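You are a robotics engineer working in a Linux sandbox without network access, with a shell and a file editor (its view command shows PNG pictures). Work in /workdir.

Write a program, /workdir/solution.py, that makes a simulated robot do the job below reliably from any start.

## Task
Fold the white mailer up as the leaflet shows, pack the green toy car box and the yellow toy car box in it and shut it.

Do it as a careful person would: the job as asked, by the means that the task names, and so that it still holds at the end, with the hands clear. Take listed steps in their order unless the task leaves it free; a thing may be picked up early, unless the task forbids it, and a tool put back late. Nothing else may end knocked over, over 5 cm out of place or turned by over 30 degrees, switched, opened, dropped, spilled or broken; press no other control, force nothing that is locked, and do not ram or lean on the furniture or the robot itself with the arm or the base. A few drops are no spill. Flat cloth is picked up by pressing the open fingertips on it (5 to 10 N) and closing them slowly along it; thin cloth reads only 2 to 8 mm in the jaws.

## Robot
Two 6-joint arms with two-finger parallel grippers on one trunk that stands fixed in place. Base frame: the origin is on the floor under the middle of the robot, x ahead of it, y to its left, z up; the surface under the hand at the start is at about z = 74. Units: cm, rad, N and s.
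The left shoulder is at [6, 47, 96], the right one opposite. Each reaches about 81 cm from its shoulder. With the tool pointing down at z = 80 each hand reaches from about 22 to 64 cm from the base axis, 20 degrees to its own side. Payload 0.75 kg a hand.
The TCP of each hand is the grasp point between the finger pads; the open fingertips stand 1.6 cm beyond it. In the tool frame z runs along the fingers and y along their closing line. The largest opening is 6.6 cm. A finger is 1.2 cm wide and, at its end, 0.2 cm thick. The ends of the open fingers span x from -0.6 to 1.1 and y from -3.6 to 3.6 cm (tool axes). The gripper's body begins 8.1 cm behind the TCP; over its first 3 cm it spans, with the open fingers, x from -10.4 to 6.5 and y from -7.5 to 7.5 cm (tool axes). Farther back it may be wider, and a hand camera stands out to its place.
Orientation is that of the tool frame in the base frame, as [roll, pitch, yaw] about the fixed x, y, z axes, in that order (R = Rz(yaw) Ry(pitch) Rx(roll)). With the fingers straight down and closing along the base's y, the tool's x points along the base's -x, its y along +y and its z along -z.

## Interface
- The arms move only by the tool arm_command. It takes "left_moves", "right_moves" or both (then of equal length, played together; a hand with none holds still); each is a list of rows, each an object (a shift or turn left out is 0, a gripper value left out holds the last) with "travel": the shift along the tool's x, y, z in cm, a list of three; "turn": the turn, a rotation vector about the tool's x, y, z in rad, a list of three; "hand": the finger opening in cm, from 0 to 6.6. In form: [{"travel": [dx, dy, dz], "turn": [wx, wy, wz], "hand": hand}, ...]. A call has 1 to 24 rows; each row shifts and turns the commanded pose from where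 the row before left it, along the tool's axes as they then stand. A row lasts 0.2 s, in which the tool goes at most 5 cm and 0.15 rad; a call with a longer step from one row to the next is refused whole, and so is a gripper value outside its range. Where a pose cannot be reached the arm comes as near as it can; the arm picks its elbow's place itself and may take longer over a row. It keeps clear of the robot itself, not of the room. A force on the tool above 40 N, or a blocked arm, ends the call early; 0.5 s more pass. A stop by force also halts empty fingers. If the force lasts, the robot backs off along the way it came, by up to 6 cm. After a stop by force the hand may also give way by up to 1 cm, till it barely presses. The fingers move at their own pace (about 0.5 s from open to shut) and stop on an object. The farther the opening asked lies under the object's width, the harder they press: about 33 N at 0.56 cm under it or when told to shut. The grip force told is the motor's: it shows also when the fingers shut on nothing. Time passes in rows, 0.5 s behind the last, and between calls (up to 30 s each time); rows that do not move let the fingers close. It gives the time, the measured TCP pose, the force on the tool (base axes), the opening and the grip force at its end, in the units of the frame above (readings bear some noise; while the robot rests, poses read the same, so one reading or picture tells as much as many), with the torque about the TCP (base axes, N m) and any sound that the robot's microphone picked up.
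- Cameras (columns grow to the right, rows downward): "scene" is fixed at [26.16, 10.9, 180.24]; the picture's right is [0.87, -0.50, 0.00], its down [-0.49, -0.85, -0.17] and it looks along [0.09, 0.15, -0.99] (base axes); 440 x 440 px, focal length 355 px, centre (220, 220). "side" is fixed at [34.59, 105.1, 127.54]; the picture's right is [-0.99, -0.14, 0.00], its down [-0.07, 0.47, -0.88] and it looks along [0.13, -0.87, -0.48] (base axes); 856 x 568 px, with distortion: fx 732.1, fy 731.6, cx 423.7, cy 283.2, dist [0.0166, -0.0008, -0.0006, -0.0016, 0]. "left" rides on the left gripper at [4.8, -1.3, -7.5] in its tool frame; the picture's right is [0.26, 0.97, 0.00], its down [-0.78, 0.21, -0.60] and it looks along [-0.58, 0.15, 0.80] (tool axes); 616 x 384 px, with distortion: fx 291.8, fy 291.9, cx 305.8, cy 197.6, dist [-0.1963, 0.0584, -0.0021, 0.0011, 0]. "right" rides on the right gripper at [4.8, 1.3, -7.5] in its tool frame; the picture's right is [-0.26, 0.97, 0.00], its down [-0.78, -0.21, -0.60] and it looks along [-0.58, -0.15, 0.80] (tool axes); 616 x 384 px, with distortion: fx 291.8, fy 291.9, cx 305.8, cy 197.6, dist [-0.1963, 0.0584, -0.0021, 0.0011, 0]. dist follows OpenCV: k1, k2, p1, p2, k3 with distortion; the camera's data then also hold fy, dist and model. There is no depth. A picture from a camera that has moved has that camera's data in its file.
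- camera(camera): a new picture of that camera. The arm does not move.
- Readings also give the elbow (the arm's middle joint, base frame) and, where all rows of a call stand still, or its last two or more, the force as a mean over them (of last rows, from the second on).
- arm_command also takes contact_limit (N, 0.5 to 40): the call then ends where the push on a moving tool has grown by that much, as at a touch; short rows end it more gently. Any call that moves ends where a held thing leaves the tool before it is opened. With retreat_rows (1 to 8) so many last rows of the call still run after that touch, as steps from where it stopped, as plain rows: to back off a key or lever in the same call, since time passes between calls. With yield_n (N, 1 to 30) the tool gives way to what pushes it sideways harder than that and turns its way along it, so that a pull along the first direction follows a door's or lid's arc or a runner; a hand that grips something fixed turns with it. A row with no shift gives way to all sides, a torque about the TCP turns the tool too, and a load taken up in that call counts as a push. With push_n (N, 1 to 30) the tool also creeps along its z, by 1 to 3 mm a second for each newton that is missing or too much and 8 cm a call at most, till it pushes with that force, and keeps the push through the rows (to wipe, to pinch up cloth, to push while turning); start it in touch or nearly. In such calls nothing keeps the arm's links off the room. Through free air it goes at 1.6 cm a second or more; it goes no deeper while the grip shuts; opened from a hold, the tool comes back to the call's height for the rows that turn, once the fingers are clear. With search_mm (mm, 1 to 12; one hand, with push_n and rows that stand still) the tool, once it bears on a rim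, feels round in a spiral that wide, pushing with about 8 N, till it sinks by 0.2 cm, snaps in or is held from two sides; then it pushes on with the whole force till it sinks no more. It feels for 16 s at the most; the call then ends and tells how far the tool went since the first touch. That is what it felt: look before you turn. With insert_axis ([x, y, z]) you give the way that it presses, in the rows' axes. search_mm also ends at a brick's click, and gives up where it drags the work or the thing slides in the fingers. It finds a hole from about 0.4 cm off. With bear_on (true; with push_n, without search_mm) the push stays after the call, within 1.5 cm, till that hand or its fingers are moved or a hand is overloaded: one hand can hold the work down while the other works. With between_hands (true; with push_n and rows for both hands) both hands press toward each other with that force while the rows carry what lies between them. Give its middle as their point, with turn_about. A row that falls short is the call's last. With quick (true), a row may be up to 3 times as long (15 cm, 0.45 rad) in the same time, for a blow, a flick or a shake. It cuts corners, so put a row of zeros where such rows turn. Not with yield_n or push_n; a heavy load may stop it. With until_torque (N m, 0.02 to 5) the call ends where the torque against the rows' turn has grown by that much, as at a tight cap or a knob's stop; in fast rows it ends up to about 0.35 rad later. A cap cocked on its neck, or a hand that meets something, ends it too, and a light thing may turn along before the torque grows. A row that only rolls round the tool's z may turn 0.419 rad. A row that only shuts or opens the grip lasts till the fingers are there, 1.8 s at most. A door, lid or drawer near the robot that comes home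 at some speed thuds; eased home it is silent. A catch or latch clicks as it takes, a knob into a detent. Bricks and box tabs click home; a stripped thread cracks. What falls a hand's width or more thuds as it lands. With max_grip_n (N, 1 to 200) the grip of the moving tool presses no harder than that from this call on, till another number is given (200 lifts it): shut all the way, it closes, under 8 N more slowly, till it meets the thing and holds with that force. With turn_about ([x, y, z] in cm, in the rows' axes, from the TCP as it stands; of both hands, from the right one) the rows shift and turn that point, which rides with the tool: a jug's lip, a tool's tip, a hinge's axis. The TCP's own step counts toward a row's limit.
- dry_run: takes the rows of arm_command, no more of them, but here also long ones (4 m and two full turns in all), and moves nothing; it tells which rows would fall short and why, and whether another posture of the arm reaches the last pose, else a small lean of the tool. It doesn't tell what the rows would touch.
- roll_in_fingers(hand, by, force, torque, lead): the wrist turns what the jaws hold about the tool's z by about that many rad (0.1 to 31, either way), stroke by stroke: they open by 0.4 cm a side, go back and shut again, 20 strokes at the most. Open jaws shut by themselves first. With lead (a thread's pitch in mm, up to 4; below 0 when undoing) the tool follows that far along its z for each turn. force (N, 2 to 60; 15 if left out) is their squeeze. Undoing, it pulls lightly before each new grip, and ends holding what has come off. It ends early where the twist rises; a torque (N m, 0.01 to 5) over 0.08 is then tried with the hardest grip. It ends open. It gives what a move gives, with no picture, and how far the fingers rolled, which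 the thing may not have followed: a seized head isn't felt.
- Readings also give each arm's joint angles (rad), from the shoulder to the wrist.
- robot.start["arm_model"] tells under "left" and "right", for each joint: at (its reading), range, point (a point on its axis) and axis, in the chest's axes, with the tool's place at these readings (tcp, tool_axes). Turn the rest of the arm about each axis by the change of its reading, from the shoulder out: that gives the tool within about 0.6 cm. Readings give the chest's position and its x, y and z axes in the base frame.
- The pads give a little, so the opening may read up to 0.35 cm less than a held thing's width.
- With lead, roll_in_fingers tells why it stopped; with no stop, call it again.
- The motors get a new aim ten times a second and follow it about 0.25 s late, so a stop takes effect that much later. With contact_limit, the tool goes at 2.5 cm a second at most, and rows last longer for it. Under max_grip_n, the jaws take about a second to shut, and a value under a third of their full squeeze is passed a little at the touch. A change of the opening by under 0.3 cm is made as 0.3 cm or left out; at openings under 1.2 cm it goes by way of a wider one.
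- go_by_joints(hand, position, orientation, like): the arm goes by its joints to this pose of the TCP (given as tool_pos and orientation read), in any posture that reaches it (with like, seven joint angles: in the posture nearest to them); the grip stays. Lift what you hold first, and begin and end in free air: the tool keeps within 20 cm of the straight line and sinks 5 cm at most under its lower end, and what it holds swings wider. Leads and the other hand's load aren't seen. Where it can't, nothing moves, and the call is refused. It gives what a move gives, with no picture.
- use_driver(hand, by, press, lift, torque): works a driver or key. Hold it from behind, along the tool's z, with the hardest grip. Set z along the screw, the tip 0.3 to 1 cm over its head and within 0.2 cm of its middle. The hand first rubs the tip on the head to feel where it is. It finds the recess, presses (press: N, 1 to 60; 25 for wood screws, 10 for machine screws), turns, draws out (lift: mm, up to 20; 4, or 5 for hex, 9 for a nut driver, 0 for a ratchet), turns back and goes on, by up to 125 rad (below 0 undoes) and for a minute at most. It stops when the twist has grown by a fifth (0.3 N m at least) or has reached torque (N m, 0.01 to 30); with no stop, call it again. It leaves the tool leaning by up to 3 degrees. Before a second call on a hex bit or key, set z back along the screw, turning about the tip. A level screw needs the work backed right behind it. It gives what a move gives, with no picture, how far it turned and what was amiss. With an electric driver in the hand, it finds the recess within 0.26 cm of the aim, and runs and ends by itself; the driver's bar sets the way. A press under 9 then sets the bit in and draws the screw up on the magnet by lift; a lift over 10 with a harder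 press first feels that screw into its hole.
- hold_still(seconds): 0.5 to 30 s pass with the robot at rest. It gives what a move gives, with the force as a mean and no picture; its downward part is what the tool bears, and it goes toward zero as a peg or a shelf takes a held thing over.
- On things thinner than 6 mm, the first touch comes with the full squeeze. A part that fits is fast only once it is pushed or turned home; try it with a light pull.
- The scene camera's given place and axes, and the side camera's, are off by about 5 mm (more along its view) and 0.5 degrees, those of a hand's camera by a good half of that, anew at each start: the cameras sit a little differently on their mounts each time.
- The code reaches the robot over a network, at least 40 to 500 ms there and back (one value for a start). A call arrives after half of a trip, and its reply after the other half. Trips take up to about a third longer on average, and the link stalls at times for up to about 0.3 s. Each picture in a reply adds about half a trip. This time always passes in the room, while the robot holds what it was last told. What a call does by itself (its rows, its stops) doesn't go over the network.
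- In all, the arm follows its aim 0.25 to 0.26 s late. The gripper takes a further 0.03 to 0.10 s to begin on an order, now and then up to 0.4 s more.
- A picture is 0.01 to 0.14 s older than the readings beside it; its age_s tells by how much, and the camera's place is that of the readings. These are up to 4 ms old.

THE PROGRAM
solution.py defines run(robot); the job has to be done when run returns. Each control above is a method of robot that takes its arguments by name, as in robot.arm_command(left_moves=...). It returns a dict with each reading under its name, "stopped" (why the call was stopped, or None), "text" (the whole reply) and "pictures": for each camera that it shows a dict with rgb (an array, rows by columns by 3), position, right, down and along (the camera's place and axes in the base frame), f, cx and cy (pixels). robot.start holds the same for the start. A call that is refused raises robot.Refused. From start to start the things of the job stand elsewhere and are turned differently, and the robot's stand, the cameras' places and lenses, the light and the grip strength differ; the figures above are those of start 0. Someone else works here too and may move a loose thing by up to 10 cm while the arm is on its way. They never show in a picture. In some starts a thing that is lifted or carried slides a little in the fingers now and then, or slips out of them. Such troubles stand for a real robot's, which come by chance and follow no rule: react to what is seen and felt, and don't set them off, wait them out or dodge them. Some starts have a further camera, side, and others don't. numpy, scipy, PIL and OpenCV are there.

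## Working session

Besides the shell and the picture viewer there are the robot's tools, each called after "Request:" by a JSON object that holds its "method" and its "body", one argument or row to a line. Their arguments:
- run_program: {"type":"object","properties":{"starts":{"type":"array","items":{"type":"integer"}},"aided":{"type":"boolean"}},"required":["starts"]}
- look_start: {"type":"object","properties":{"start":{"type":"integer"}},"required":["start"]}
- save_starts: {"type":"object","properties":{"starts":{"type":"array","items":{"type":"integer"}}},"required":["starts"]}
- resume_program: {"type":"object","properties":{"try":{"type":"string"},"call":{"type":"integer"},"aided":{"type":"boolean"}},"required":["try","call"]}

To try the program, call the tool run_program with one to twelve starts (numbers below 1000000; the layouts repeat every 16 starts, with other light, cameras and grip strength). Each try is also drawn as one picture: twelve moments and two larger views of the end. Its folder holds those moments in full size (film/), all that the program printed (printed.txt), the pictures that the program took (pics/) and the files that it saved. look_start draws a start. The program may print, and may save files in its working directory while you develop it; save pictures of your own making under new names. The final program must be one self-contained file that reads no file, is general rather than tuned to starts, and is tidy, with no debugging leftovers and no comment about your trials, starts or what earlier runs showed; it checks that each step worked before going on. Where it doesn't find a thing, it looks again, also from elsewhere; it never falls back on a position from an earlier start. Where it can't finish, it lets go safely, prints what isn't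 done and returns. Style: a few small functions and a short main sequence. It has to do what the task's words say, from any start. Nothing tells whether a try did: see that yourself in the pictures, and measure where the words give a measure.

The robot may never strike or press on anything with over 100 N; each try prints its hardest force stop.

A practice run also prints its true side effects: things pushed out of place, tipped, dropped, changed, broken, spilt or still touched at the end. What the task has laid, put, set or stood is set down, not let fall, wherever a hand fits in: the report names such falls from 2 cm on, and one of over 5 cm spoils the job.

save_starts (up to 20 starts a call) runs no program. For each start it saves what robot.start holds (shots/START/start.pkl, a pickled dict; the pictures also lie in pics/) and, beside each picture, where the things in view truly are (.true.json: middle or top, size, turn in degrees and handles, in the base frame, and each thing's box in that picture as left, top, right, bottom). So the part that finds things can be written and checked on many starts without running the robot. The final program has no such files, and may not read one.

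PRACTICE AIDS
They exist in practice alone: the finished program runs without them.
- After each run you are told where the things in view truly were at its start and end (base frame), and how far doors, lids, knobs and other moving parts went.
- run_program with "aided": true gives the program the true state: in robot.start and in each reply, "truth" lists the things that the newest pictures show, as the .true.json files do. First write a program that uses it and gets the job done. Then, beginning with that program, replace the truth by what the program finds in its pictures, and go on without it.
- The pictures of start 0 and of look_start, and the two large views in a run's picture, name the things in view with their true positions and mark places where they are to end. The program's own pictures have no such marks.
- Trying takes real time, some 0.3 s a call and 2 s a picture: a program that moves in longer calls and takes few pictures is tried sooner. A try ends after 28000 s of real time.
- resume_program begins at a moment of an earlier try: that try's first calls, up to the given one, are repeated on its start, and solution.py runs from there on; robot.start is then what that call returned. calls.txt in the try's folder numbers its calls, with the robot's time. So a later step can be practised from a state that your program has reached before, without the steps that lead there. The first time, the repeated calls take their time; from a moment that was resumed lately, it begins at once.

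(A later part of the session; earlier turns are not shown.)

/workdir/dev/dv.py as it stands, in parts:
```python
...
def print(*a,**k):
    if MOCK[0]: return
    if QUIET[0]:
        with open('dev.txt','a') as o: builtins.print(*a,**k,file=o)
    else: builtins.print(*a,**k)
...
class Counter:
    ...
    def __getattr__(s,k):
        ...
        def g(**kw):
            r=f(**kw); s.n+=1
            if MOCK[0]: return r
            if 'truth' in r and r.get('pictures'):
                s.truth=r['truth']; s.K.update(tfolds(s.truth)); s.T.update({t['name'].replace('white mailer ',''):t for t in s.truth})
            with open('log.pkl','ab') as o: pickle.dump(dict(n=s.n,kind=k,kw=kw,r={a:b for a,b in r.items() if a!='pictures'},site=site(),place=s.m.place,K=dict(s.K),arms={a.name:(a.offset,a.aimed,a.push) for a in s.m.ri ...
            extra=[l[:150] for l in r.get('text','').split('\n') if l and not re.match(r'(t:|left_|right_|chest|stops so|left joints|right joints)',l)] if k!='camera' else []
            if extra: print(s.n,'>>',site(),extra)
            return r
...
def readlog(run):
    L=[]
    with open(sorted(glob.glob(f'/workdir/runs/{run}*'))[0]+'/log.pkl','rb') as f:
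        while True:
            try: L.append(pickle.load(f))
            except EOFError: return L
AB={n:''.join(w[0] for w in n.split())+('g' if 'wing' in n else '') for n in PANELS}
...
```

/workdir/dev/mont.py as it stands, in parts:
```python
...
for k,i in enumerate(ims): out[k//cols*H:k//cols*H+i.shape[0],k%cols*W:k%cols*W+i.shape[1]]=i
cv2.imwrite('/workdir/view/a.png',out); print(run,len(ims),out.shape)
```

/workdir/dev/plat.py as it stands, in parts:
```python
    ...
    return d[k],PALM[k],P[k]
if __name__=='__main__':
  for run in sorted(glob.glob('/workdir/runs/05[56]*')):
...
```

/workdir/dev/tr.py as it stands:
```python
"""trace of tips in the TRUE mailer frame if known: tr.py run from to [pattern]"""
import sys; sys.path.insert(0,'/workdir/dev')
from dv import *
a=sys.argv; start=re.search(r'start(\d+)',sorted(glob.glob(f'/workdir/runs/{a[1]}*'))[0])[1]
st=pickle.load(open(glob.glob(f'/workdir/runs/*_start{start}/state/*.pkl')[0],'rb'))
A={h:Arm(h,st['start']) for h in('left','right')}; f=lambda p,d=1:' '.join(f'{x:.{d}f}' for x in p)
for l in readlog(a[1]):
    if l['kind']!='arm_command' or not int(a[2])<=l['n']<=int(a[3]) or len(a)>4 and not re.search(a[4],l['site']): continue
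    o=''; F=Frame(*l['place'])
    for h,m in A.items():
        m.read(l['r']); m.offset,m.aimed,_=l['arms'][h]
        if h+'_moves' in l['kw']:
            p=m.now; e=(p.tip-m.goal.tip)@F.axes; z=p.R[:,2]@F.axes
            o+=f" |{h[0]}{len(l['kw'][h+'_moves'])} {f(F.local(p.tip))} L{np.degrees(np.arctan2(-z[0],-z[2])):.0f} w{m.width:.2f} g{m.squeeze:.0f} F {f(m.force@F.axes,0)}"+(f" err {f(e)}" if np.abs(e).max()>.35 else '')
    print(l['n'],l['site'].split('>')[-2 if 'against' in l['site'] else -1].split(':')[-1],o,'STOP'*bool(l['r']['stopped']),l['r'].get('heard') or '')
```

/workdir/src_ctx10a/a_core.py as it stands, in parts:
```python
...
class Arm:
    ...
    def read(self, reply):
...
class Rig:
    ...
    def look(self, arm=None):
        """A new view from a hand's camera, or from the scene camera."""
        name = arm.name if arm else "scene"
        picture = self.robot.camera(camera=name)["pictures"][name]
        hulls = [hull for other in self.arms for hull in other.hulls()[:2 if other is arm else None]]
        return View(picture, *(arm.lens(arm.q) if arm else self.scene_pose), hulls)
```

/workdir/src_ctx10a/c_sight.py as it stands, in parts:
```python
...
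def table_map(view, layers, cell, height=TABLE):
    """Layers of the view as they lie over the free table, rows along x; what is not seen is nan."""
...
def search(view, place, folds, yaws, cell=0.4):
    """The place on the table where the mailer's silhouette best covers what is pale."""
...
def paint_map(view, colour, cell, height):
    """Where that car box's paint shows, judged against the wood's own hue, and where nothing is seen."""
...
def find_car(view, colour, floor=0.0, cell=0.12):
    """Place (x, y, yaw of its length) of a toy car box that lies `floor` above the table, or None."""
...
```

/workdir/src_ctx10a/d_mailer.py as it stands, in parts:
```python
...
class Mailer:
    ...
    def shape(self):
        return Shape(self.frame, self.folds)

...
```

```bash
cd /workdir && python dev/tr.py 056_start10 586 612 | cut -c1-150; sed -n '/MARK lside/,$p' runs/056_start10/dev.txt | head -12 | cut -c1-330; python - <<'E'
import sys; sys.path.insert(0,'dev')
from dv import *
for l in readlog('056_start10'):
    if 586<=l['n']<=670 and 'truth' in l['r']:
        t=[t for t in l['r']['truth'] if 'green' in t['name']]
        if t and l['kind']=='camera': print(l['n'],l['kw'],l['site'].split('>')[-1],{k:v for k,v in t[0].items() if k in('centre','yaw','tilt')})
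E
```

```text
589 49  |l11 -21.8 -2.6 23.8 L-20 w6.59 g0 F -1 0 -3 |r11 22.3 -2.3 23.8 L20 w6.59 g0 F 0 0 -4  
590 49  |l1 -21.8 -2.6 24.1 L-20 w6.59 g0 F 0 -1 -4 |r1 22.1 -2.3 24.2 L20 w6.59 g0 F 3 -4 -3  
591 86  |l17 -30.8 4.6 24.0 L-0 w6.59 g0 F 2 3 1 |r17 30.9 4.9 23.9 L0 w6.59 g0 F -3 4 0  
593 73  |l17 -22.1 -2.6 13.9 L0 w6.59 g0 F -0 2 2  
594 73  |l24 -22.4 -2.3 13.6 L7 w6.59 g0 F -3 -5 0  
595 73  |l15 -21.8 -2.6 14.1 L6 w6.59 g0 F -3 -6 -0  
596 73  |l17 -35.5 -6.8 9.1 L6 w6.59 g0 F 2 5 -2  
597 73  |l2 -35.6 -7.0 3.6 L6 w6.59 g0 F -0 1 2  
599 73  |l2 -36.6 -7.0 3.4 L4 w6.59 g0 F 2 5 -4  
600 73  |l1 -36.6 -6.9 3.6 L4 w6.59 g0 F -1 -1 -3  
602 81  |l4 -36.6 -7.1 0.7 L4 w6.59 g0 F 1 -1 2  
603 83  |l1 -36.6 -7.1 0.6 L4 w3.93 g7 F 0 -1 1  
604 96  |l2 -36.6 -7.2 2.3 L4 w3.93 g7 F 2 -1 -5  
605 96  |l24 -29.0 -0.0 2.6 L7 w2.48 g0 F 0 1 1 STOP 
606   |l1 -28.9 -0.0 2.6 L7 w6.59 g0 F -1 2 -1  
607   |l7 -28.1 2.1 12.1 L7 w6.59 g0 F 0 -1 -3  
608   |r1 31.0 4.9 23.9 L-0 w6.59 g0 F 2 -1 -0  
609   |r7 31.0 2.6 33.1 L-0 w6.59 g0 F 1 -3 -4 err -0.0 -0.1 -0.5  
610 59  |l20 -21.9 -2.6 13.9 L7 w6.59 g0 F 3 6 -1 |r20 22.4 -2.5 13.7 L-0 w6.59 g0 F 1 2 3  
611 59  |l24 -21.4 -2.9 13.6 L-16 w6.59 g0 F 3 4 -1 |r24 22.6 -3.1 13.3 L14 w6.59 g0 F -4 5 -2  
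612 59  |l6 -21.8 -2.6 13.8 L-20 w6.59 g0 F 3 5 -0 |r6 22.3 -2.6 13.7 L20 w6.59 g0 F -5 6 -1  
MARK lside 585
605 >> pack_car:143>carry_low:107>carry:96 ['stopped in row 7 (left hand): the held thing left the tool; the commanded pose is now the measured one']
pack the green toy car box: a move was cut short (stopped in row 7 (left hand): the held thing left the tool; the commanded pose is now the measured one)
605 BACKOFF pack_car:143>carry_low:107>carry:96
616 SEEN [ 38.3   5.5 -90. ]  
656 SEEN [ 38.7   5.5 -91. ]  
676 SEEN [ 38.2   5.5 -90. ]  
pack the green toy car box: the green toy car box was not found
697 BACKOFF pack_car:132>spot_car:55
707 SEEN [ 38.2   5.5 -90. ]  
pack the green toy car box: the green toy car box was not found
729 BACKOFF pack_car:132>spot_car:55
586 {'camera': 'scene'} spot_car:52 {'centre': [31.6, 41.8, 74.9], 'yaw': -13.0, 'tilt': 0}
587 {'camera': 'left'} spot_car:52 {'centre': [31.6, 41.8, 74.9], 'yaw': -13.0, 'tilt': 0}
588 {'camera': 'right'} spot_car:52 {'centre': [31.6, 41.8, 74.9], 'yaw': -13.0, 'tilt': 0}
592 {'camera': 'scene'} spot_car:52 {'centre': [31.6, 41.8, 74.9], 'yaw': -13.0, 'tilt': 0}
598 {'camera': 'left'} pick_car:74 {'centre': [31.6, 41.8, 74.9], 'yaw': -13.0, 'tilt': 0}
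601 {'camera': 'left'} pick_car:74 {'centre': [31.6, 41.8, 74.9], 'yaw': -13.0, 'tilt': 0}
614 {'camera': 'scene'} inspect:60 {'centre': [35.8, 37.5, 74.9], 'yaw': -18.0, 'tilt': 0}
615 {'camera': 'left'} inspect:60 {'centre': [35.8, 37.5, 74.9], 'yaw': -18.0, 'tilt': 0}
616 {'camera': 'right'} inspect:60 {'centre': [35.8, 37.5, 74.9], 'yaw': -18.0, 'tilt': 0}
617 {'camera': 'scene'} spot_car:52 {'centre': [35.8, 37.5, 74.9], 'yaw': -18.0, 'tilt': 0}
618 {'camera': 'left'} spot_car:52 {'centre': [35.8, 37.5, 74.9], 'yaw': -18.0, 'tilt': 0}
619 {'camera': 'right'} spot_car:52 {'centre': [35.8, 37.5, 74.9], 'yaw': -18.0, 'tilt': 0}
623 {'camera': 'scene'} spot_car:52 {'centre': [35.8, 37.5, 74.9], 'yaw': -18.0, 'tilt': 0}
629 {'camera': 'left'} pick_car:74 {'centre': [35.8, 37.5, 74.9], 'yaw': -18.0, 'tilt': 0}
632 {'camera': 'left'} pick_car:74 {'centre': [35.8, 37.5, 74.9], 'yaw': -18.0, 'tilt': 0}
638 {'camera': 'scene'} confirm:50 {'centre': [37.1, 23.7, 76.7], 'yaw': -179.0, 'tilt': 1}
643 {'camera': 'left'} pack_car:147 {'centre': [39.5, 8.2, 83.0], 'yaw': -179.0, 'tilt': 1}
649 {'camera': 'left'} pack_car:154 {'centre': [39.2, 8.6, 75.2], 'yaw': -179.0, 'tilt': 0}
654 {'camera': 'scene'} inspect:60 {'centre': [39.2, 8.6, 75.2], 'yaw': -179.0, 'tilt': 0}
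655 {'camera': 'left'} inspect:60 {'centre': [39.2, 8.6, 75.2], 'yaw': -179.0, 'tilt': 0}
656 {'camera': 'right'} inspect:60 {'centre': [39.2, 8.6, 75.2], 'yaw': -179.0, 'tilt': 0}
662 {'camera': 'scene'} confirm:50 {'centre': [39.2, 8.6, 75.2], 'yaw': -179.0, 'tilt': 0}
```

```bash
cd /workdir && ls runs/056_start10/pics | tail -70 | head -30 | tr '\n' ' '; cat dev/vw.py | head -40; python - <<'E'
import sys; sys.path.insert(0,'dev')
from dv import *
import cv2
ims=[]
for run,n in (('056_start10',649),('056_start10',643),('056_start10',654),('056_start10',655)):
    L=readlog(run); k=sum(1 for l in L if l['kind']=='camera' and l['n']<=n)
    fs=[f for f in sorted(glob.glob(f'runs/{run}/pics/*.png'),key=lambda f:int(f.split('/')[-1].split('_')[0])) if '/000_' not in f]
    print(len(fs),sum(1 for l in L if l['kind']=='camera'),fs[k-1])
E
```

```text
806_left.json 806_left.png 807_right.json 807_right.png 815_scene.json 815_scene.png 816_left.json 816_left.png 817_right.json 817_right.png 818_scene.json 818_scene.png 819_left.json 819_left.png 820_right.json 820_right.png 824_scene.json 824_scene.png 825_left.json 825_left.png 826_right.json 826_right.png 831_scene.json 831_scene.png 832_left.json 832_left.png 833_right.json 833_right.png 837_scene.json 837_scene.png """load saved inspections: views(run) -> list of (n,[View],expected,scans,before,trueplace,K)"""
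import sys; sys.path.insert(0,'/workdir/dev')
from dv import *
from builtins import print
def views(run,want=lambda n:True):
    out=[]
    with open(f'/workdir/runs/{run}/views.pkl','rb') as f:
        while True:
            try: n,V,*rest=pickle.load(f)
            except EOFError: return out
            if not want(n): continue
            W=[]
            for raw,R,eye,hid in V: v=View(raw,R,eye); v.hidden=hid; W.append(v)
            out.append((n,W,*rest))
def overlay(V,place,folds,crop=True):
    ims=[]
    for v in V:
        im=cv2.resize(np.array(v.raw['rgb'])[...,::-1].copy(),None,fx=2,fy=2,interpolation=cv2.INTER_CUBIC); sh=Shape(Frame(*place),folds)
        px=v.edges(sh)[2]; sc=v.score(sh)[0]
        for p,s in zip(px,sc): cv2.circle(im,tuple((p*2+.5).astype(int)),1,(0,200,0) if s>0 else (0,0,255),-1)
        c=(v.project(Frame(*place)([0,0,6])[None])[0]*2).astype(int); r=90 if v is V[0] else 220
        im=cv2.getRectSubPix(im,(2*r,2*r),tuple(map(float,c))); im=cv2.resize(im,(400,400))
        ims.append(im if v is V[0] else im[::-1,::-1])
    return np.hstack(ims)
203 203 runs/056_start10/pics/696_left.png
203 203 runs/056_start10/pics/690_left.png
203 203 runs/056_start10/pics/701_scene.png
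203 203 runs/056_start10/pics/702_left.png
```

```bash
cd /workdir && cat > dev/pic.py <<'E'
import sys; sys.path.insert(0,'/workdir/dev')
from dv import *
from builtins import print
_L={}
def log(run):
    if run not in _L: _L[run]=readlog(run)
    return _L[run]
def picfile(run,n):
    k=sum(1 for l in log(run) if l['kind']=='camera' and l['n']<=n)
    fs=[f for f in sorted(glob.glob(f'/workdir/runs/{run}/pics/*.png'),key=lambda f:int(f.split('/')[-1].split('_')[0])) if '/000_' not in f]
    return fs[k-1]
def rebuild(run,n):
    """the view of call n with the rig as it was"""
    l=next(l for l in log(run) if l['n']==n); states=[pickle.load(open(f,'rb')) for f in glob.glob(f'/workdir/runs/{run}/state/*.pkl')]
    st=max((s for s in states if s['n']<=n),key=lambda s:s['n'])
    f=picfile(run,n); pic=json.load(open(f[:-4]+'.json')); pic['rgb']=cv2.imread(f)[...,::-1]
    class R: start=st['start']; camera=lambda s,camera:{'pictures':{camera:pic}}
    b=Rig(R()); b.scene_pose=st['mailer'][2]
    last=max((x for x in log(run) if x['n']<=n and x['kind']!='camera'),key=lambda x:x['n'])
    for a in b.arms: a.__dict__.update(st[a.name]); a.read(last['r'])
    arm={'left':b.left,'right':b.right}.get(l['kw']['camera'])
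    return b.look(arm),l,b,arm
if __name__=='__main__':
    ims=[]
    for a in sys.argv[1:]:
        run,n=a.split(':'); f=picfile(run,int(n)); im=cv2.imread(f)
        if 'scene' not in f: im=im[::-1,::-1]
        im=cv2.resize(im,(int(im.shape[1]*384/im.shape[0]),384)); im=cv2.copyMakeBorder(im,0,0,0,616-im.shape[1],0)
        cv2.putText(im,a,(3,14),0,0.5,(0,255,255),1); ims.append(im)
    while len(ims)%2: ims.append(0*ims[0])
    cv2.imwrite('/workdir/view/a.png',np.vstack([np.hstack(ims[k:k+2]) for k in range(0,len(ims),2)]))
E
python dev/pic.py 056_start10:649 056_start10:643 056_start10:654 056_start10:655
```

```text
(no output)
```

View /workdir/view/a.png

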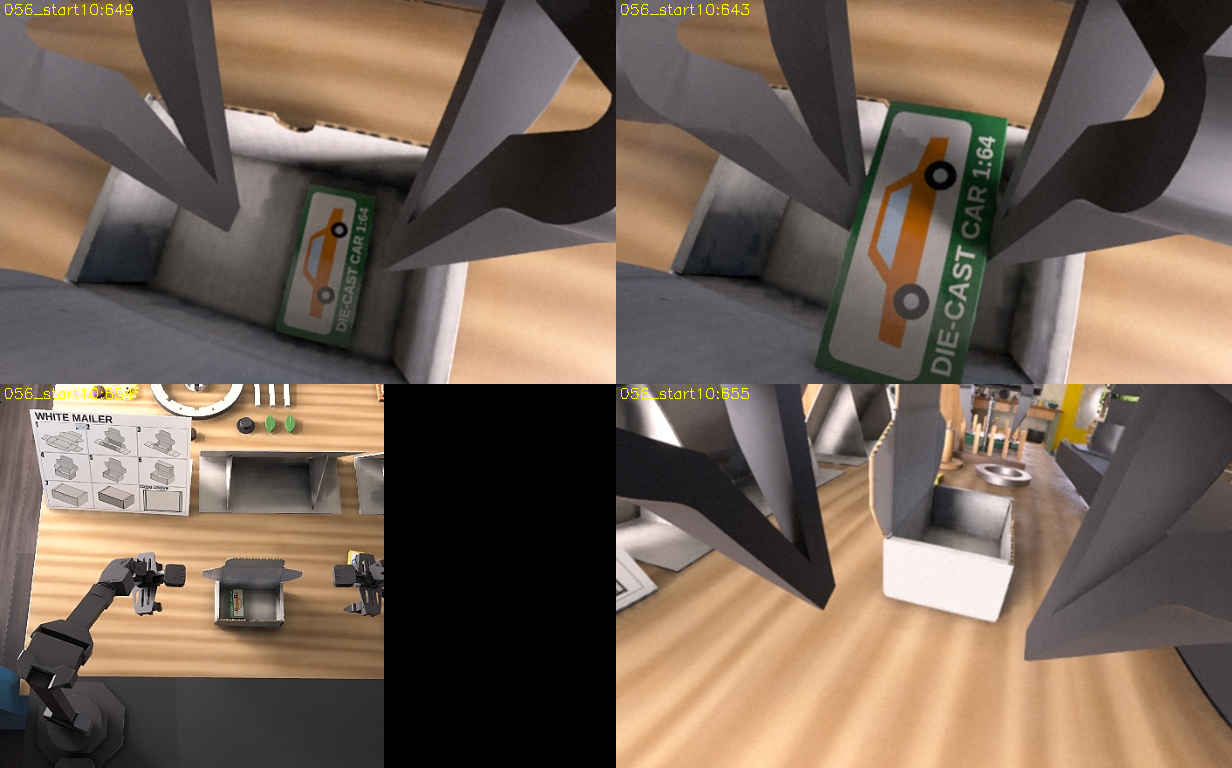

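```bash
cd /workdir && cat > dev/t1.py <<'E'
import sys; sys.path.insert(0,'/workdir/dev')
from pic import *
ims=[]
for run in sorted(glob.glob('/workdir/runs/05[456]*')):
    run=run.split('/')[-1]
    for l in log(run):
        if l['kind']=='camera' and re.search(r'pack_car:15[34]$',l['site']):
            try: v,l,b,arm=rebuild(run,l['n'])
            except ValueError: continue
            T={t['name'].split()[0]:t for t in l['r']['truth'] if 'toy' in t['name']}
            c='green' if arm is b.left else 'yellow'
            p=find_car(v,c,CARD); paint,un=paint_map(v,c,0.12,TABLE+CARD+1.8)
            rgb=table_map(v,np.moveaxis(v.rgb,2,0),0.12,TABLE+CARD+1.8)
            x0,y0=((l['place'][:2]-np.array(FREE_TABLE)[:,0])/0.12).astype(int); cut=lambda a:a[...,x0-60:x0+60,y0-80:y0+80]
            im=np.nan_to_num(np.moveaxis(cut(rgb),0,2))[...,::-1]; im=np.clip(im*1.6,0,255).astype(np.uint8); m=im.copy(); m[cut(paint)]=(255,0,255)
            im=np.ascontiguousarray(np.vstack([im,m])); cv2.putText(im,run[1:3]+run[9:]+(' ok' if p is not None else ' NONE'),(3,12),0,0.4,(0,255,255),1); ims.append(im)
            print(run,l['n'],c,p,T.get(c,{}).get('centre'))
while len(ims)%8: ims.append(0*ims[0])
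cv2.imwrite('/workdir/view/a.png',np.vstack([np.hstack(ims[k:k+8]) for k in range(0,len(ims),8)]))
E
python dev/t1.py
```

```text
054_start14 506 green [38.84  6.99 -0.04] [39.1, 7.3, 75.2]
054_start14 549 yellow [ 38.82   1.87 180.  ] [39.2, 1.8, 75.2]
055_start2 506 green [38.02  8.07 -0.58] [37.5, 7.7, 75.2]
055_start2 535 yellow [37.56  2.72 -1.22] [37.1, 1.8, 75.2]
055_start4 499 green [37.6   8.08  0.  ] [37.7, 8.3, 75.2]
055_start4 535 yellow [ 37.6    3.4  180.44] [37.9, 3.4, 75.2]
055_start8 491 green [38.65  7.68 -0.  ] [38.3, 7.6, 75.2]
055_start8 521 yellow None [38.2, 2.3, 75.2]
056_start1 524 green [38.2   7.37  0.  ] [37.7, 7.3, 75.2]
056_start1 556 yellow [38.25  2.33 -0.  ] [37.8, 2.1, 75.2]
056_start10 649 green None [39.2, 8.6, 75.2]
056_start11 509 green [38.49  7.69 -0.  ] [38.1, 8.0, 75.2]
056_start11 546 yellow [ 38.14   2.45 180.  ] [38.0, 2.5, 75.2]
056_start12 533 green [39.01  6.82 -0.08] [38.6, 7.2, 75.2]
056_start12 596 yellow [38.87  1.79  0.53] [38.5, 2.0, 75.2]
056_start6 568 green [38.35  7.6  -0.41] [38.1, 7.0, 75.2]
056_start6 600 yellow [38.48  2.48 -0.  ] [38.3, 1.6, 75.2]
056_start8 574 green [38.37  7.68 -0.  ] [38.0, 7.6, 75.2]
056_start8 604 yellow None [38.1, 2.5, 75.2]
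056_start9 485 green [ 38.83   7.74 180.  ] [38.5, 7.3, 75.2]
056_start9 516 yellow [38.42  2.84  0.  ] [38.2, 2.2, 75.2]
```

View /workdir/view/a.png

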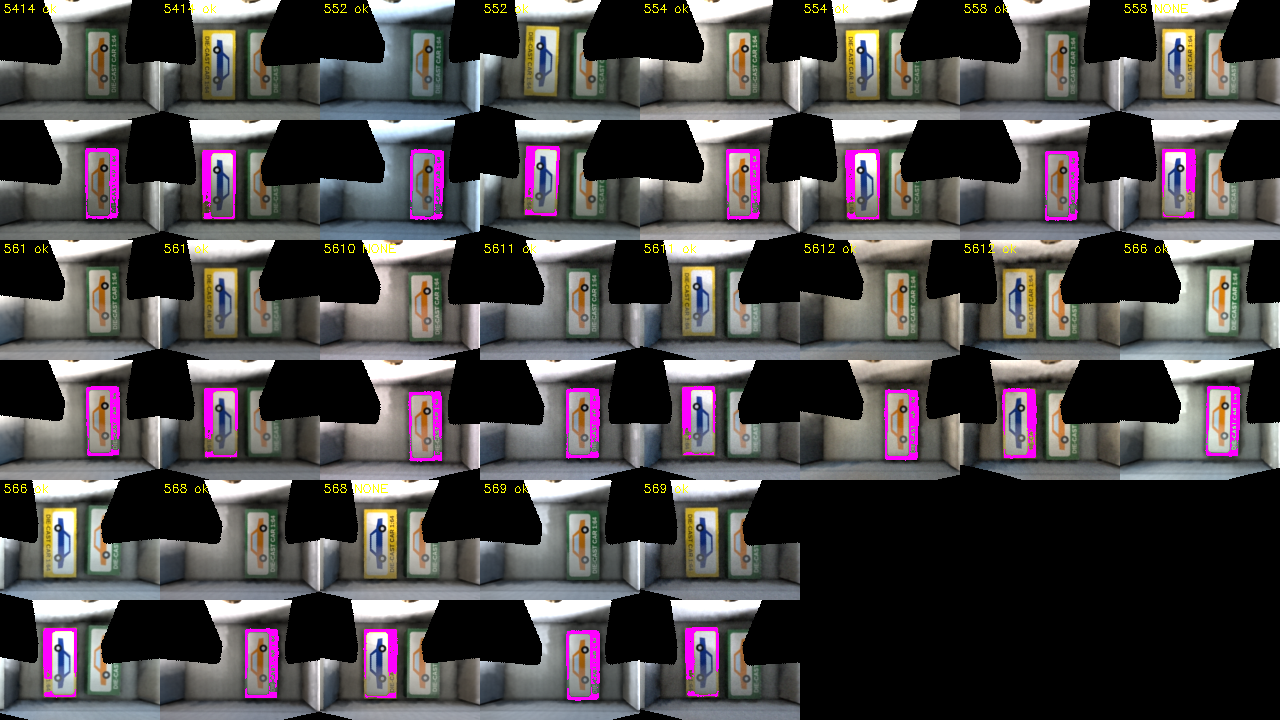

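```bash
cd /workdir && cat > dev/t2.py <<'E'
import sys; sys.path.insert(0,'/workdir/dev')
from pic import *
import dv
def spy(f,x0,**k):
    r=least_squares(f,x0,**k); print('   ',np.round(x0,1),r.x.round(2),round(r.cost,3),r.fun.round(1)[::3]); return r
dv.least_squares=spy
for run,n,c in (('056_start10',649,'green'),('056_start8',604,'yellow'),('056_start9',485,'green')):
    v,l,b,arm=rebuild(run,n); print(run,find_car(v,c,CARD))
E
python dev/t2.py
```

```text
    [37.2  8.8  0. ] [37.09  8.23 -0.  ] 5.45 [0.9 0.9 0.5 0.  1.3 2.  2.2 2.1 1.3 0.  0.8 1.2]
    [37.2  8.8 60. ] [37.7   8.59 85.96] 5.998 [-0.4  0.9  2.   2.8  2.1  0.7 -0.4  0.7  1.5  2.   1.5  0.5]
    [ 37.2   8.8 120. ] [ 37.77   8.24 124.81] 6.654 [ 1.4 -0.9  0.7  2.7  1.5  1.5  1.3 -0.9  0.7  2.6  1.6  1.8]
056_start10 None
    [36.6  3.4  0. ] [37.05  2.75 -0.  ] 4.933 [ 1.4  1.6  1.  -0.   0.9  1.4  1.5  1.4  0.9 -0.   0.8  1.2]
    [36.6  3.4 60. ] [37.05  2.45 94.99] 5.684 [-0.5  0.4  1.5  2.1  1.4  0.6 -0.4  0.5  1.9  2.7  1.9  0.8]
    [ 36.6   3.4 120. ] [ 36.95   2.74 125.17] 6.053 [ 1.1 -0.8  0.7  2.6  1.5  1.5  1.4 -0.8  0.7  2.6  1.3  1.2]
056_start8 None
    [38.3  8.2  0. ] [38.83  7.73  0.  ] 0.61 [0.  0.3 0.3 0.  0.2 0.2 0.1 0.2 0.2 0.  0.3 0.3]
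    [38.3  8.2 60. ] [38.83  7.74  0.  ] 0.61 [0.  0.3 0.3 0.  0.2 0.2 0.1 0.2 0.2 0.  0.2 0.3]
    [ 38.3   8.2 120. ] [ 38.83   7.74 180.  ] 0.61 [0.  0.3 0.3 0.  0.2 0.2 0.1 0.2 0.2 0.  0.2 0.2]
056_start9 [ 38.83   7.74 180.  ]
```

```bash
cd /workdir && python - <<'E'
import sys; sys.path.insert(0,'dev')
from pic import *
for run,a,b in (('056_start5',22,53),('056_start6',470,535)):
    print(run,[(l['n'],l['kw']['camera'][0],any('green' in t['name'] for t in l['r']['truth'])) for l in log(run) if l['kind']=='camera' and a<=l['n']<=b])
E
python dev/pic.py 056_start5:22 056_start5:23 056_start5:28 056_start5:29
```

```text
056_start5 [(22, 's', True), (23, 'l', True), (24, 'r', True), (29, 's', True), (30, 'l', True), (31, 'r', True), (35, 's', True), (36, 'l', True), (37, 'r', True), (43, 's', True), (44, 'l', True), (45, 'r', True), (50, 's', True), (51, 'l', True), (52, 'r', True)]
056_start6 [(471, 's', True), (472, 'l', True), (473, 'r', True), (477, 's', True), (478, 'l', True), (479, 'r', True), (484, 's', True), (485, 'l', True), (486, 'r', True), (491, 's', True), (492, 'l', True), (493, 'r', True), (501, 's', True), (502, 'l', True), (503, 'r', True), (504, 's', True), (505, 'l', True), (506, 'r', True), (510, 's', True), (511, 'l', True), (512, 'r', True), (516, 's', True), (517, 'l', True), (518, 'r', True), (524, 's', True), (525, 'l', True), (526, 'r', True), (534, 's', True), (535, 'l', True)]
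```

View /workdir/view/a.png

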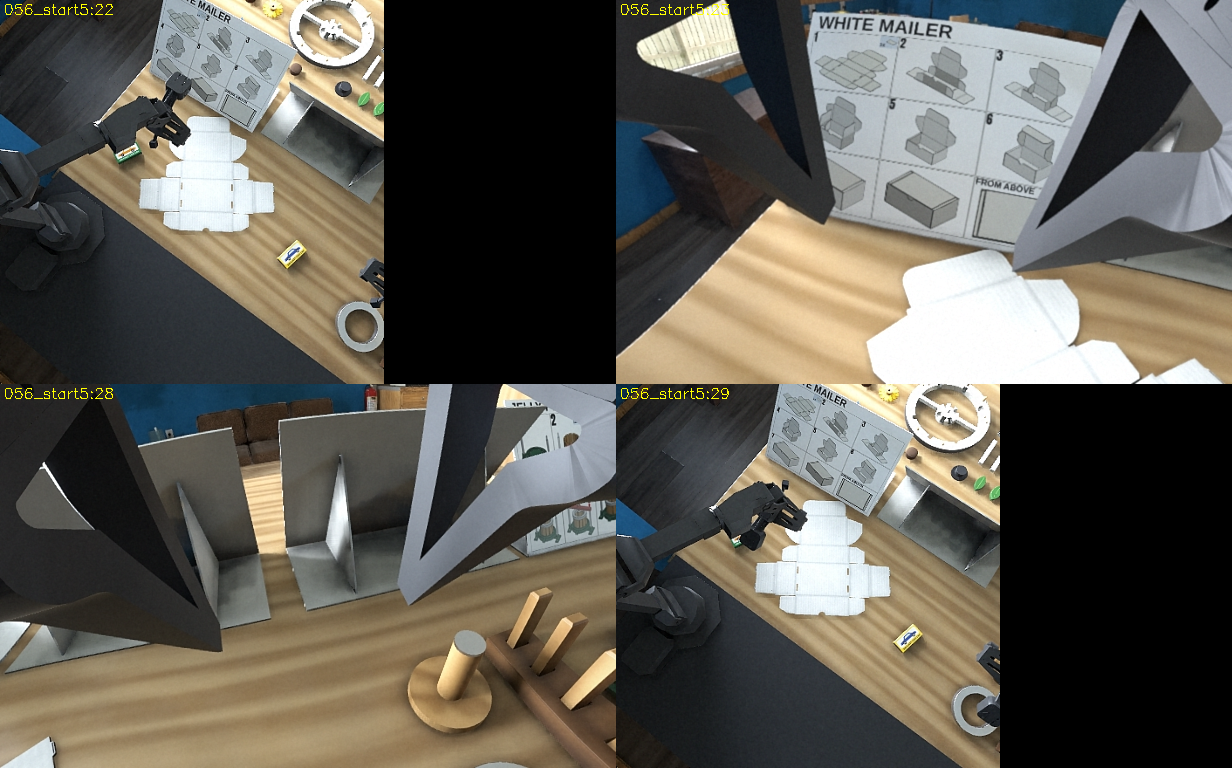

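```bash
cd /workdir && python dev/tr.py 056_start9 584 622 | cut -c1-170; echo; python dev/tr.py 056_start11 625 656 | cut -c1-170; sed -n '/MARK rwing/,$p' runs/056_start9/dev.txt | head -12 | cut -c1-250
```

```text
584 31  |l3 -25.4 -2.3 13.8 L-20 w6.57 g0 F 1 6 -2  
585 31  |l24 -25.1 -3.0 13.1 L-39 w0.00 g22 F -1 -6 1  
586 31  |l9 -25.1 -2.3 14.0 L-51 w0.00 g23 F -1 -5 2  
587 31  |l23 -13.2 10.1 7.9 L-51 w0.00 g23 F -4 -9 4  
589 31  |l2 -12.9 10.1 4.7 L-51 w0.00 g23 F -3 -8 2  
590 32  |l10 0.1 6.4 4.6 L-51 w0.00 g23 F -6 -9 3  
591 33  |l1 -0.1 6.0 4.5 L-51 w0.00 g23 F 7 11 -5  
592 33  |l1 0.0 6.2 4.9 L-51 w0.00 g23 F -1 -2 -3  
593 33  |l1 -0.1 6.0 4.4 L-51 w0.00 g23 F 1 1 1  
594 50  |r2 19.6 -0.8 17.1 L21 w6.60 g0 F -1 1 -3  
595 50  |r3 19.0 -2.4 14.0 L21 w6.60 g0 F -1 0 3  
596 50  |r24 17.8 -6.8 12.4 L54 w4.00 g0 F -0 1 2  
597 50  |r13 18.6 -2.7 14.1 L72 w4.00 g0 F -1 1 2  
598 50  |r12 12.0 5.5 19.8 L72 w4.00 g0 F 3 -6 2  
599 50  |r1 12.1 5.3 19.6 L71 w4.00 g0 F -1 6 -3  
600 51  |r7 5.5 5.4 19.8 L72 w1.50 g0 F 3 -4 2  
601 52  |r1 5.5 5.4 19.8 L72 w0.20 g32 F 4 -4 2  
602 53  |l22 -0.5 6.0 3.7 L-51 w0.00 g23 F -0 4 0 err -0.5 -0.0 -0.9 |r22 5.0 -0.5 15.1 L99 w0.20 g32 F 4 -9 8 err -0.6 -0.9 0.1  
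603 54  |l10 -0.3 5.5 3.7 L-51 w0.00 g23 F -2 -3 1 err -0.3 -0.5 -0.9 |r10 5.4 1.1 18.0 L83 w0.20 g32 F -0 -1 -0  
604 55  |r1 5.4 1.2 18.1 L82 w2.49 g0 F -0 0 -4  
605 56  |r3 12.8 1.1 17.9 L82 w2.49 g0 F -2 4 -5  
606 77  |r9 18.4 -2.8 14.1 L82 w2.49 g0 F -2 1 3  
607 77  |r24 18.0 -4.2 13.4 L51 w6.58 g0 F 1 0 -4  
608 77  |r4 18.8 -2.5 14.0 L45 w6.58 g0 F 0 0 -4  
609 77  |r16 12.6 5.9 20.3 L45 w6.58 g0 F 4 -5 -0  
610 77  |r1 12.6 5.8 20.1 L45 w6.58 g0 F 4 -5 -0  
611 78  |r4 0.4 5.6 20.3 L45 w6.58 g0 F 5 -6 -1  
612 82  |l16 -0.2 5.3 3.7 L-50 w0.00 g23 F 2 2 0 err -0.2 -0.7 -0.9 |r16 0.4 -1.3 9.8 L6 w3.99 g2 F -0 1 7 err -0.1 0.7 0.7  
613 83  |l4 -0.1 5.1 3.7 L-50 w0.00 g23 F -5 -6 2 err -0.1 -0.9 -0.9 |r4 0.4 -2.0 8.4 L6 w4.37 g3 F -1 0 8 err -0.1 0.7 0.6  
614 85  |l9 -0.1 5.2 3.8 L-50 w0.00 g23 F -2 -3 2 err -0.1 -0.8 -0.8 |r9 0.1 -2.4 9.7 L7 w5.37 g5 F 9 -6 21 err -0.4 1.3 2.7  
615 86  |r2 0.2 -2.2 9.7 L7 w5.38 g5 F 3 -3 26 err -0.3 1.5 2.6  
616 87  |r7 0.4 -2.8 10.5 L9 w5.25 g0 F -8 4 -0  
617 39  |l7 -15.1 10.8 4.4 L-51 w0.00 g23 F 3 10 -3  
618 89  |r6 17.5 -1.7 11.9 L20 w6.55 g0 F -4 5 -1  
619 59  |l2 -15.2 10.8 8.8 L-51 w0.00 g23 F 1 7 -3  
620 59  |l23 -25.0 -2.5 14.0 L-51 w0.00 g22 F 2 7 -3  
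621 59  |l24 -25.4 -3.1 13.0 L-24 w6.57 g0 F 1 5 -2  
622 59  |l9 -25.2 -2.5 13.9 L-20 w6.57 g0 F 1 6 -1  

625 50  |r2 20.4 -0.6 17.1 L20 w6.60 g0 F 0 0 -4  
626 50  |r4 19.5 -2.5 13.9 L20 w6.60 g0 F -0 1 1  
627 50  |r24 18.6 -7.0 12.3 L54 w3.99 g0 F -0 1 -0 err 0.0 -0.4 -0.2  
628 50  |r12 19.4 -3.0 13.9 L72 w3.99 g0 F -1 2 1 err -0.1 -0.5 -0.1  
629 50  |r13 12.0 5.3 19.6 L72 w3.99 g0 F 3 -6 1  
630 50  |r1 12.0 5.4 19.6 L72 w3.99 g0 F 1 -6 2  
631 51  |r7 5.5 5.6 19.7 L72 w1.49 g0 F 3 -5 2  
632 52  |r1 5.5 5.5 19.7 L72 w0.20 g32 F 2 -5 1  
633 53  |l22 -0.4 6.2 4.1 L-51 w0.00 g25 F -3 -0 0 err -0.4 0.2 -0.5 |r22 5.0 -0.3 15.1 L99 w0.20 g32 F 4 -8 8 err -0.6 -0.7 0.1  
634 54  |l10 -0.2 5.8 4.2 L-51 w0.00 g26 F 1 2 -1 err -0.2 -0.2 -0.4 |r10 5.3 1.4 18.0 L82 w0.20 g32 F 0 -1 0  
635 55  |r1 5.3 1.5 18.1 L83 w2.48 g0 F 0 -1 -5  
636 56  |r3 12.8 1.4 17.7 L83 w2.48 g0 F -3 4 -5  
637 77  |r9 19.3 -2.8 14.1 L83 w2.48 g0 F -2 1 4  
638 77  |r24 18.7 -4.2 13.4 L51 w6.57 g0 F -1 0 -3  
639 77  |r4 19.6 -2.4 13.8 L45 w6.57 g0 F -0 0 -3  
640 77  |r16 12.8 5.9 20.1 L45 w6.57 g0 F 4 -6 -0  
641 77  |r1 12.5 5.9 20.2 L45 w6.57 g0 F -0 0 3  
642 78  |r4 0.4 5.5 20.0 L45 w6.57 g0 F 4 -6 -1  
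643 82  |l16 -0.0 5.6 4.1 L-51 w0.00 g25 F 3 6 -1 err -0.0 -0.4 -0.5 |r16 0.3 -1.4 9.5 L6 w3.83 g3 F 1 -0 7 err -0.2 0.5 0.4  
644 83  |l4 0.0 5.5 4.0 L-51 w0.00 g25 F 4 8 -2 err 0.0 -0.5 -0.6 |r4 0.3 -2.1 8.5 L6 w4.36 g3 F -0 -1 7 err -0.2 0.6 0.6  
645 85  |l9 -0.0 5.5 4.0 L-51 w0.00 g25 F -2 -2 1 err -0.0 -0.5 -0.6 |r9 0.1 -3.8 7.1 L5 w5.02 g0 F 7 -7 4 err -0.4 -0.1 0.1  
646 86  |r2 0.1 -3.9 6.9 L5 w5.21 g0 F -6 2 12 err -0.4 -0.1 -0.2  
647 87  |r7 0.4 -2.9 10.2 L9 w5.31 g0 F -10 7 -1  
648 39  |l7 -15.2 11.0 4.9 L-51 w0.00 g25 F 2 9 -5  
649 89  |r6 17.5 -1.9 12.0 L20 w6.60 g0 F -4 5 -2  
650 59  |l2 -15.2 10.9 9.2 L-51 w0.00 g25 F 3 9 -4  
651 59  |l22 -24.4 -2.7 14.1 L-51 w0.00 g25 F 1 6 -3 err 0.1 -0.4 0.1  
652 59  |l24 -24.8 -3.3 13.0 L-25 w6.60 g0 F 2 5 -2  
653 59  |l9 -24.5 -2.7 13.9 L-20 w6.60 g0 F 3 5 -1 err -0.0 -0.4 -0.1  
654 59  |l3 -25.4 -0.9 12.0 L-20 w6.60 g0 F -2 -5 0 |r3 20.3 -1.1 11.8 L20 w6.60 g0 F -4 6 -2  
MARK rwing 583
626 SEEN [ 36.4  -3.4 -81. ]  l30 t77
655 SEEN [ 36.1  -3.5 -80. ] [0.5 0.5 0.4] l91 t88
MARK shut 656
```

```bash
cd /workdir && python dev/tr.py 056_start12 294 330 'fold_ear' | cut -c1-170; echo; python dev/tr.py 056_start6 270 305 'fold_ear'| cut -c1-170; python - <<'E'
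import sys; sys.path.insert(0,'dev')
from dv import *
for s in (1,5,6,8,9,10,11,12):
    st=pickle.load(open(f'runs/056_start{s}/state/rears.pkl','rb'))
    print(s,np.degrees(st['left']['offset']).round(1),np.degrees(st['right']['offset']).round(1),{AB[k]:round(v) for k,v in st['mailer'][1].items()})
E
```

```text
304 175  |l3 -22.3 -3.0 13.9 L-20 w6.60 g0 F 2 6 -2  
305 175  |l19 -22.3 -2.8 14.0 L-27 w0.00 g26 F 2 4 -2  
306 175  |l18 -5.8 -10.1 8.0 L-27 w0.00 g26 F -5 -3 1  
307 175  |l1 -5.7 -10.0 8.0 L-27 w0.00 g26 F -4 -3 1  
308 176  |l23 -5.5 -4.3 1.3 L-50 w0.00 g26 F 2 6 -4 err 0.0 -0.4 0.0 |r23 1.7 -1.4 0.5 L19 w0.00 g26 F 10 -7 31  
309 177  |l1 -5.4 -4.3 1.2 L-50 w0.00 g25 F -3 -4 4 err 0.2 -0.8 -0.0  
310 177  |l1 -5.6 -3.9 1.2 L-50 w0.00 g26 F -2 -4 3 err 0.2 -0.8 -0.1  
311 178  |l11 -18.0 -1.9 3.8 L-50 w0.00 g26 F 2 3 -5 |r11 1.7 -1.4 0.5 L19 w0.00 g26 F 4 -1 28  
312 175  |l2 -18.1 -2.1 7.8 L-50 w0.00 g26 F 2 4 -3  
313 175  |l10 -22.5 -3.0 14.0 L-50 w0.00 g26 F 2 5 -3  
314 175  |l24 -22.7 -3.0 14.0 L-50 w0.00 g26 F -1 2 -3  
315 175  |l4 -22.6 -3.0 14.0 L-50 w0.00 g26 F -1 2 -2  
316 175  |l19 -16.8 12.4 7.9 L-50 w0.00 g26 F -1 -7 1  
317 175  |l2 -16.6 12.6 4.2 L-50 w0.00 g26 F -1 -6 3  
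318 176  |l19 -5.5 4.3 1.5 L-50 w0.00 g26 F -3 -5 3 |r19 1.9 -1.0 0.5 L19 w0.00 g26 F 5 1 26 err 0.4 0.3 0.2  
319 177  |l1 -5.7 4.0 1.2 L-50 w0.00 g25 F 1 1 2 err -0.1 0.4 0.1  
320 177  |l1 -5.7 3.9 1.1 L-49 w0.00 g25 F -1 -0 -4 err -0.3 0.4 -0.1  
321 178  |l11 -18.0 2.0 3.9 L-50 w0.00 g26 F 1 3 -5 |r11 1.9 -1.0 0.5 L19 w0.00 g26 F 4 -1 29 err 0.4 0.3 0.2  

277 175  |l3 -23.4 -0.9 14.0 L-19 w6.60 g0 F 1 5 -2  
278 175  |l19 -23.3 -1.0 14.1 L-27 w0.00 g24 F 2 5 -0  
279 175  |l20 -5.6 -9.8 8.3 L-27 w0.00 g24 F -5 -3 2  
280 175  |l1 -5.8 -10.0 8.1 L-27 w0.00 g24 F 1 2 2  
281 176  |l23 -5.6 -4.4 1.2 L-49 w0.00 g25 F 2 5 -4 err -0.0 -0.5 -0.1 |r23 1.6 -1.5 0.5 L19 w0.00 g26 F 8 -7 26  
282 177  |l1 -5.4 -4.4 1.2 L-49 w0.00 g25 F -3 -3 3 err 0.1 -1.0 -0.2  
283 177  |l1 -5.5 -3.9 1.3 L-49 w0.00 g25 F -3 -3 4 err 0.1 -1.0 -0.2  
284 178  |l11 -18.0 -2.5 3.7 L-50 w0.00 g24 F 2 4 -5 err 0.0 -0.5 -0.3 |r11 1.6 -1.5 0.5 L19 w0.00 g26 F 5 -3 26  
285 175  |l2 -18.0 -2.3 7.6 L-49 w0.00 g24 F 1 4 -4 err -0.0 -0.3 -0.4  
286 175  |l11 -23.3 -1.4 13.6 L-50 w0.00 g24 F 1 -1 -4 err -0.1 -0.3 -0.4  
287 175  |l24 -23.4 -1.2 13.8 L-50 w0.00 g25 F -1 -1 -2  
288 175  |l4 -23.4 -1.2 13.8 L-50 w0.00 g24 F -0 1 -4  
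289 175  |l17 -16.7 12.2 7.6 L-49 w0.00 g24 F -2 -6 2 err -0.2 -0.3 -0.4  
290 175  |l2 -16.3 12.6 4.2 L-50 w0.00 g24 F -2 -6 3  
291 176  |l19 -5.4 4.4 1.7 L-50 w0.00 g24 F -4 -5 4 err 0.1 0.5 0.4 |r19 1.6 -1.5 0.5 L19 w0.00 g26 F 7 -1 25  
292 177  |l2 -5.5 4.1 1.3 L-50 w0.00 g24 F 0 1 2 err 0.2 0.7 0.4  
293 177  |l1 -5.6 3.8 1.2 L-50 w0.00 g25 F 3 4 -4 err 0.2 0.6 0.3  
294 178  |l11 -17.8 2.1 4.2 L-51 w0.00 g25 F 2 4 -4 |r11 1.6 -1.5 0.5 L19 w0.00 g26 F 8 -5 24  
1 [-0.3 -0.4  0.1  1.  -0.9 -0.4] [-0.3 -0.3  0.1  0.9 -1.2  4.1] {'fw': 79, 'lfe': -32, 'rfe': 96, 'bw': 65, 'rbe': 93}
5 [-2.5 -0.2 -0.4  6.8  2.1  0.8] [ 1.1  0.3 -0.3 -3.6  0.7 -1.6] {'fw': 80, 'lfe': -7, 'rfe': 94, 'bw': 60, 'rbe': 94}
6 [-0.7 -0.2  0.3 -0.5  1.2  2.8] [-0.8  0.2 -0.4  3.7 -1.3  4.4] {'fw': 80, 'lfe': -34, 'rfe': 95, 'bw': 60, 'rbe': 95}
8 [-0.3 -0.2 -0.1  1.1 -0.3 -0.2] [-0.8 -0.3 -0.   2.4 -0.2  1.2] {'fw': 80, 'lfe': -8, 'rfe': 96, 'bw': 60, 'rbe': 94}
9 [-0.4 -0.6  0.6 -0.6 -0.1 -1. ] [ 0.8  0.5 -0.8 -1.1 -1.1 -2.5] {'fw': 79, 'lfe': -33, 'rfe': 92, 'bw': 62, 'rbe': 94}
10 [-0.1 -0.  -0.3  1.1  0.3 -0.3] [ 0.9 -0.2  0.3 -3.9  0.5 -0.2] {'fw': 76, 'lfe': -22, 'rfe': 93, 'bw': 61, 'rbe': 96}
11 [ 1.   0.1 -0.3 -1.6 -1.1 -3.9] [ 0.9  0.1 -0.3 -3.9  1.1  1. ] {'fw': 80, 'lfe': -31, 'rfe': 94, 'bw': 59, 'rbe': 94}
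12 [ 1.7 -0.  -0.4 -2.7 -2.  -2.6] [-0.7  0.1 -0.3 -0.7  2.3  0.9] {'fw': 79, 'lfe': -34, 'rfe': 96, 'bw': 62, 'rbe': 96}
```

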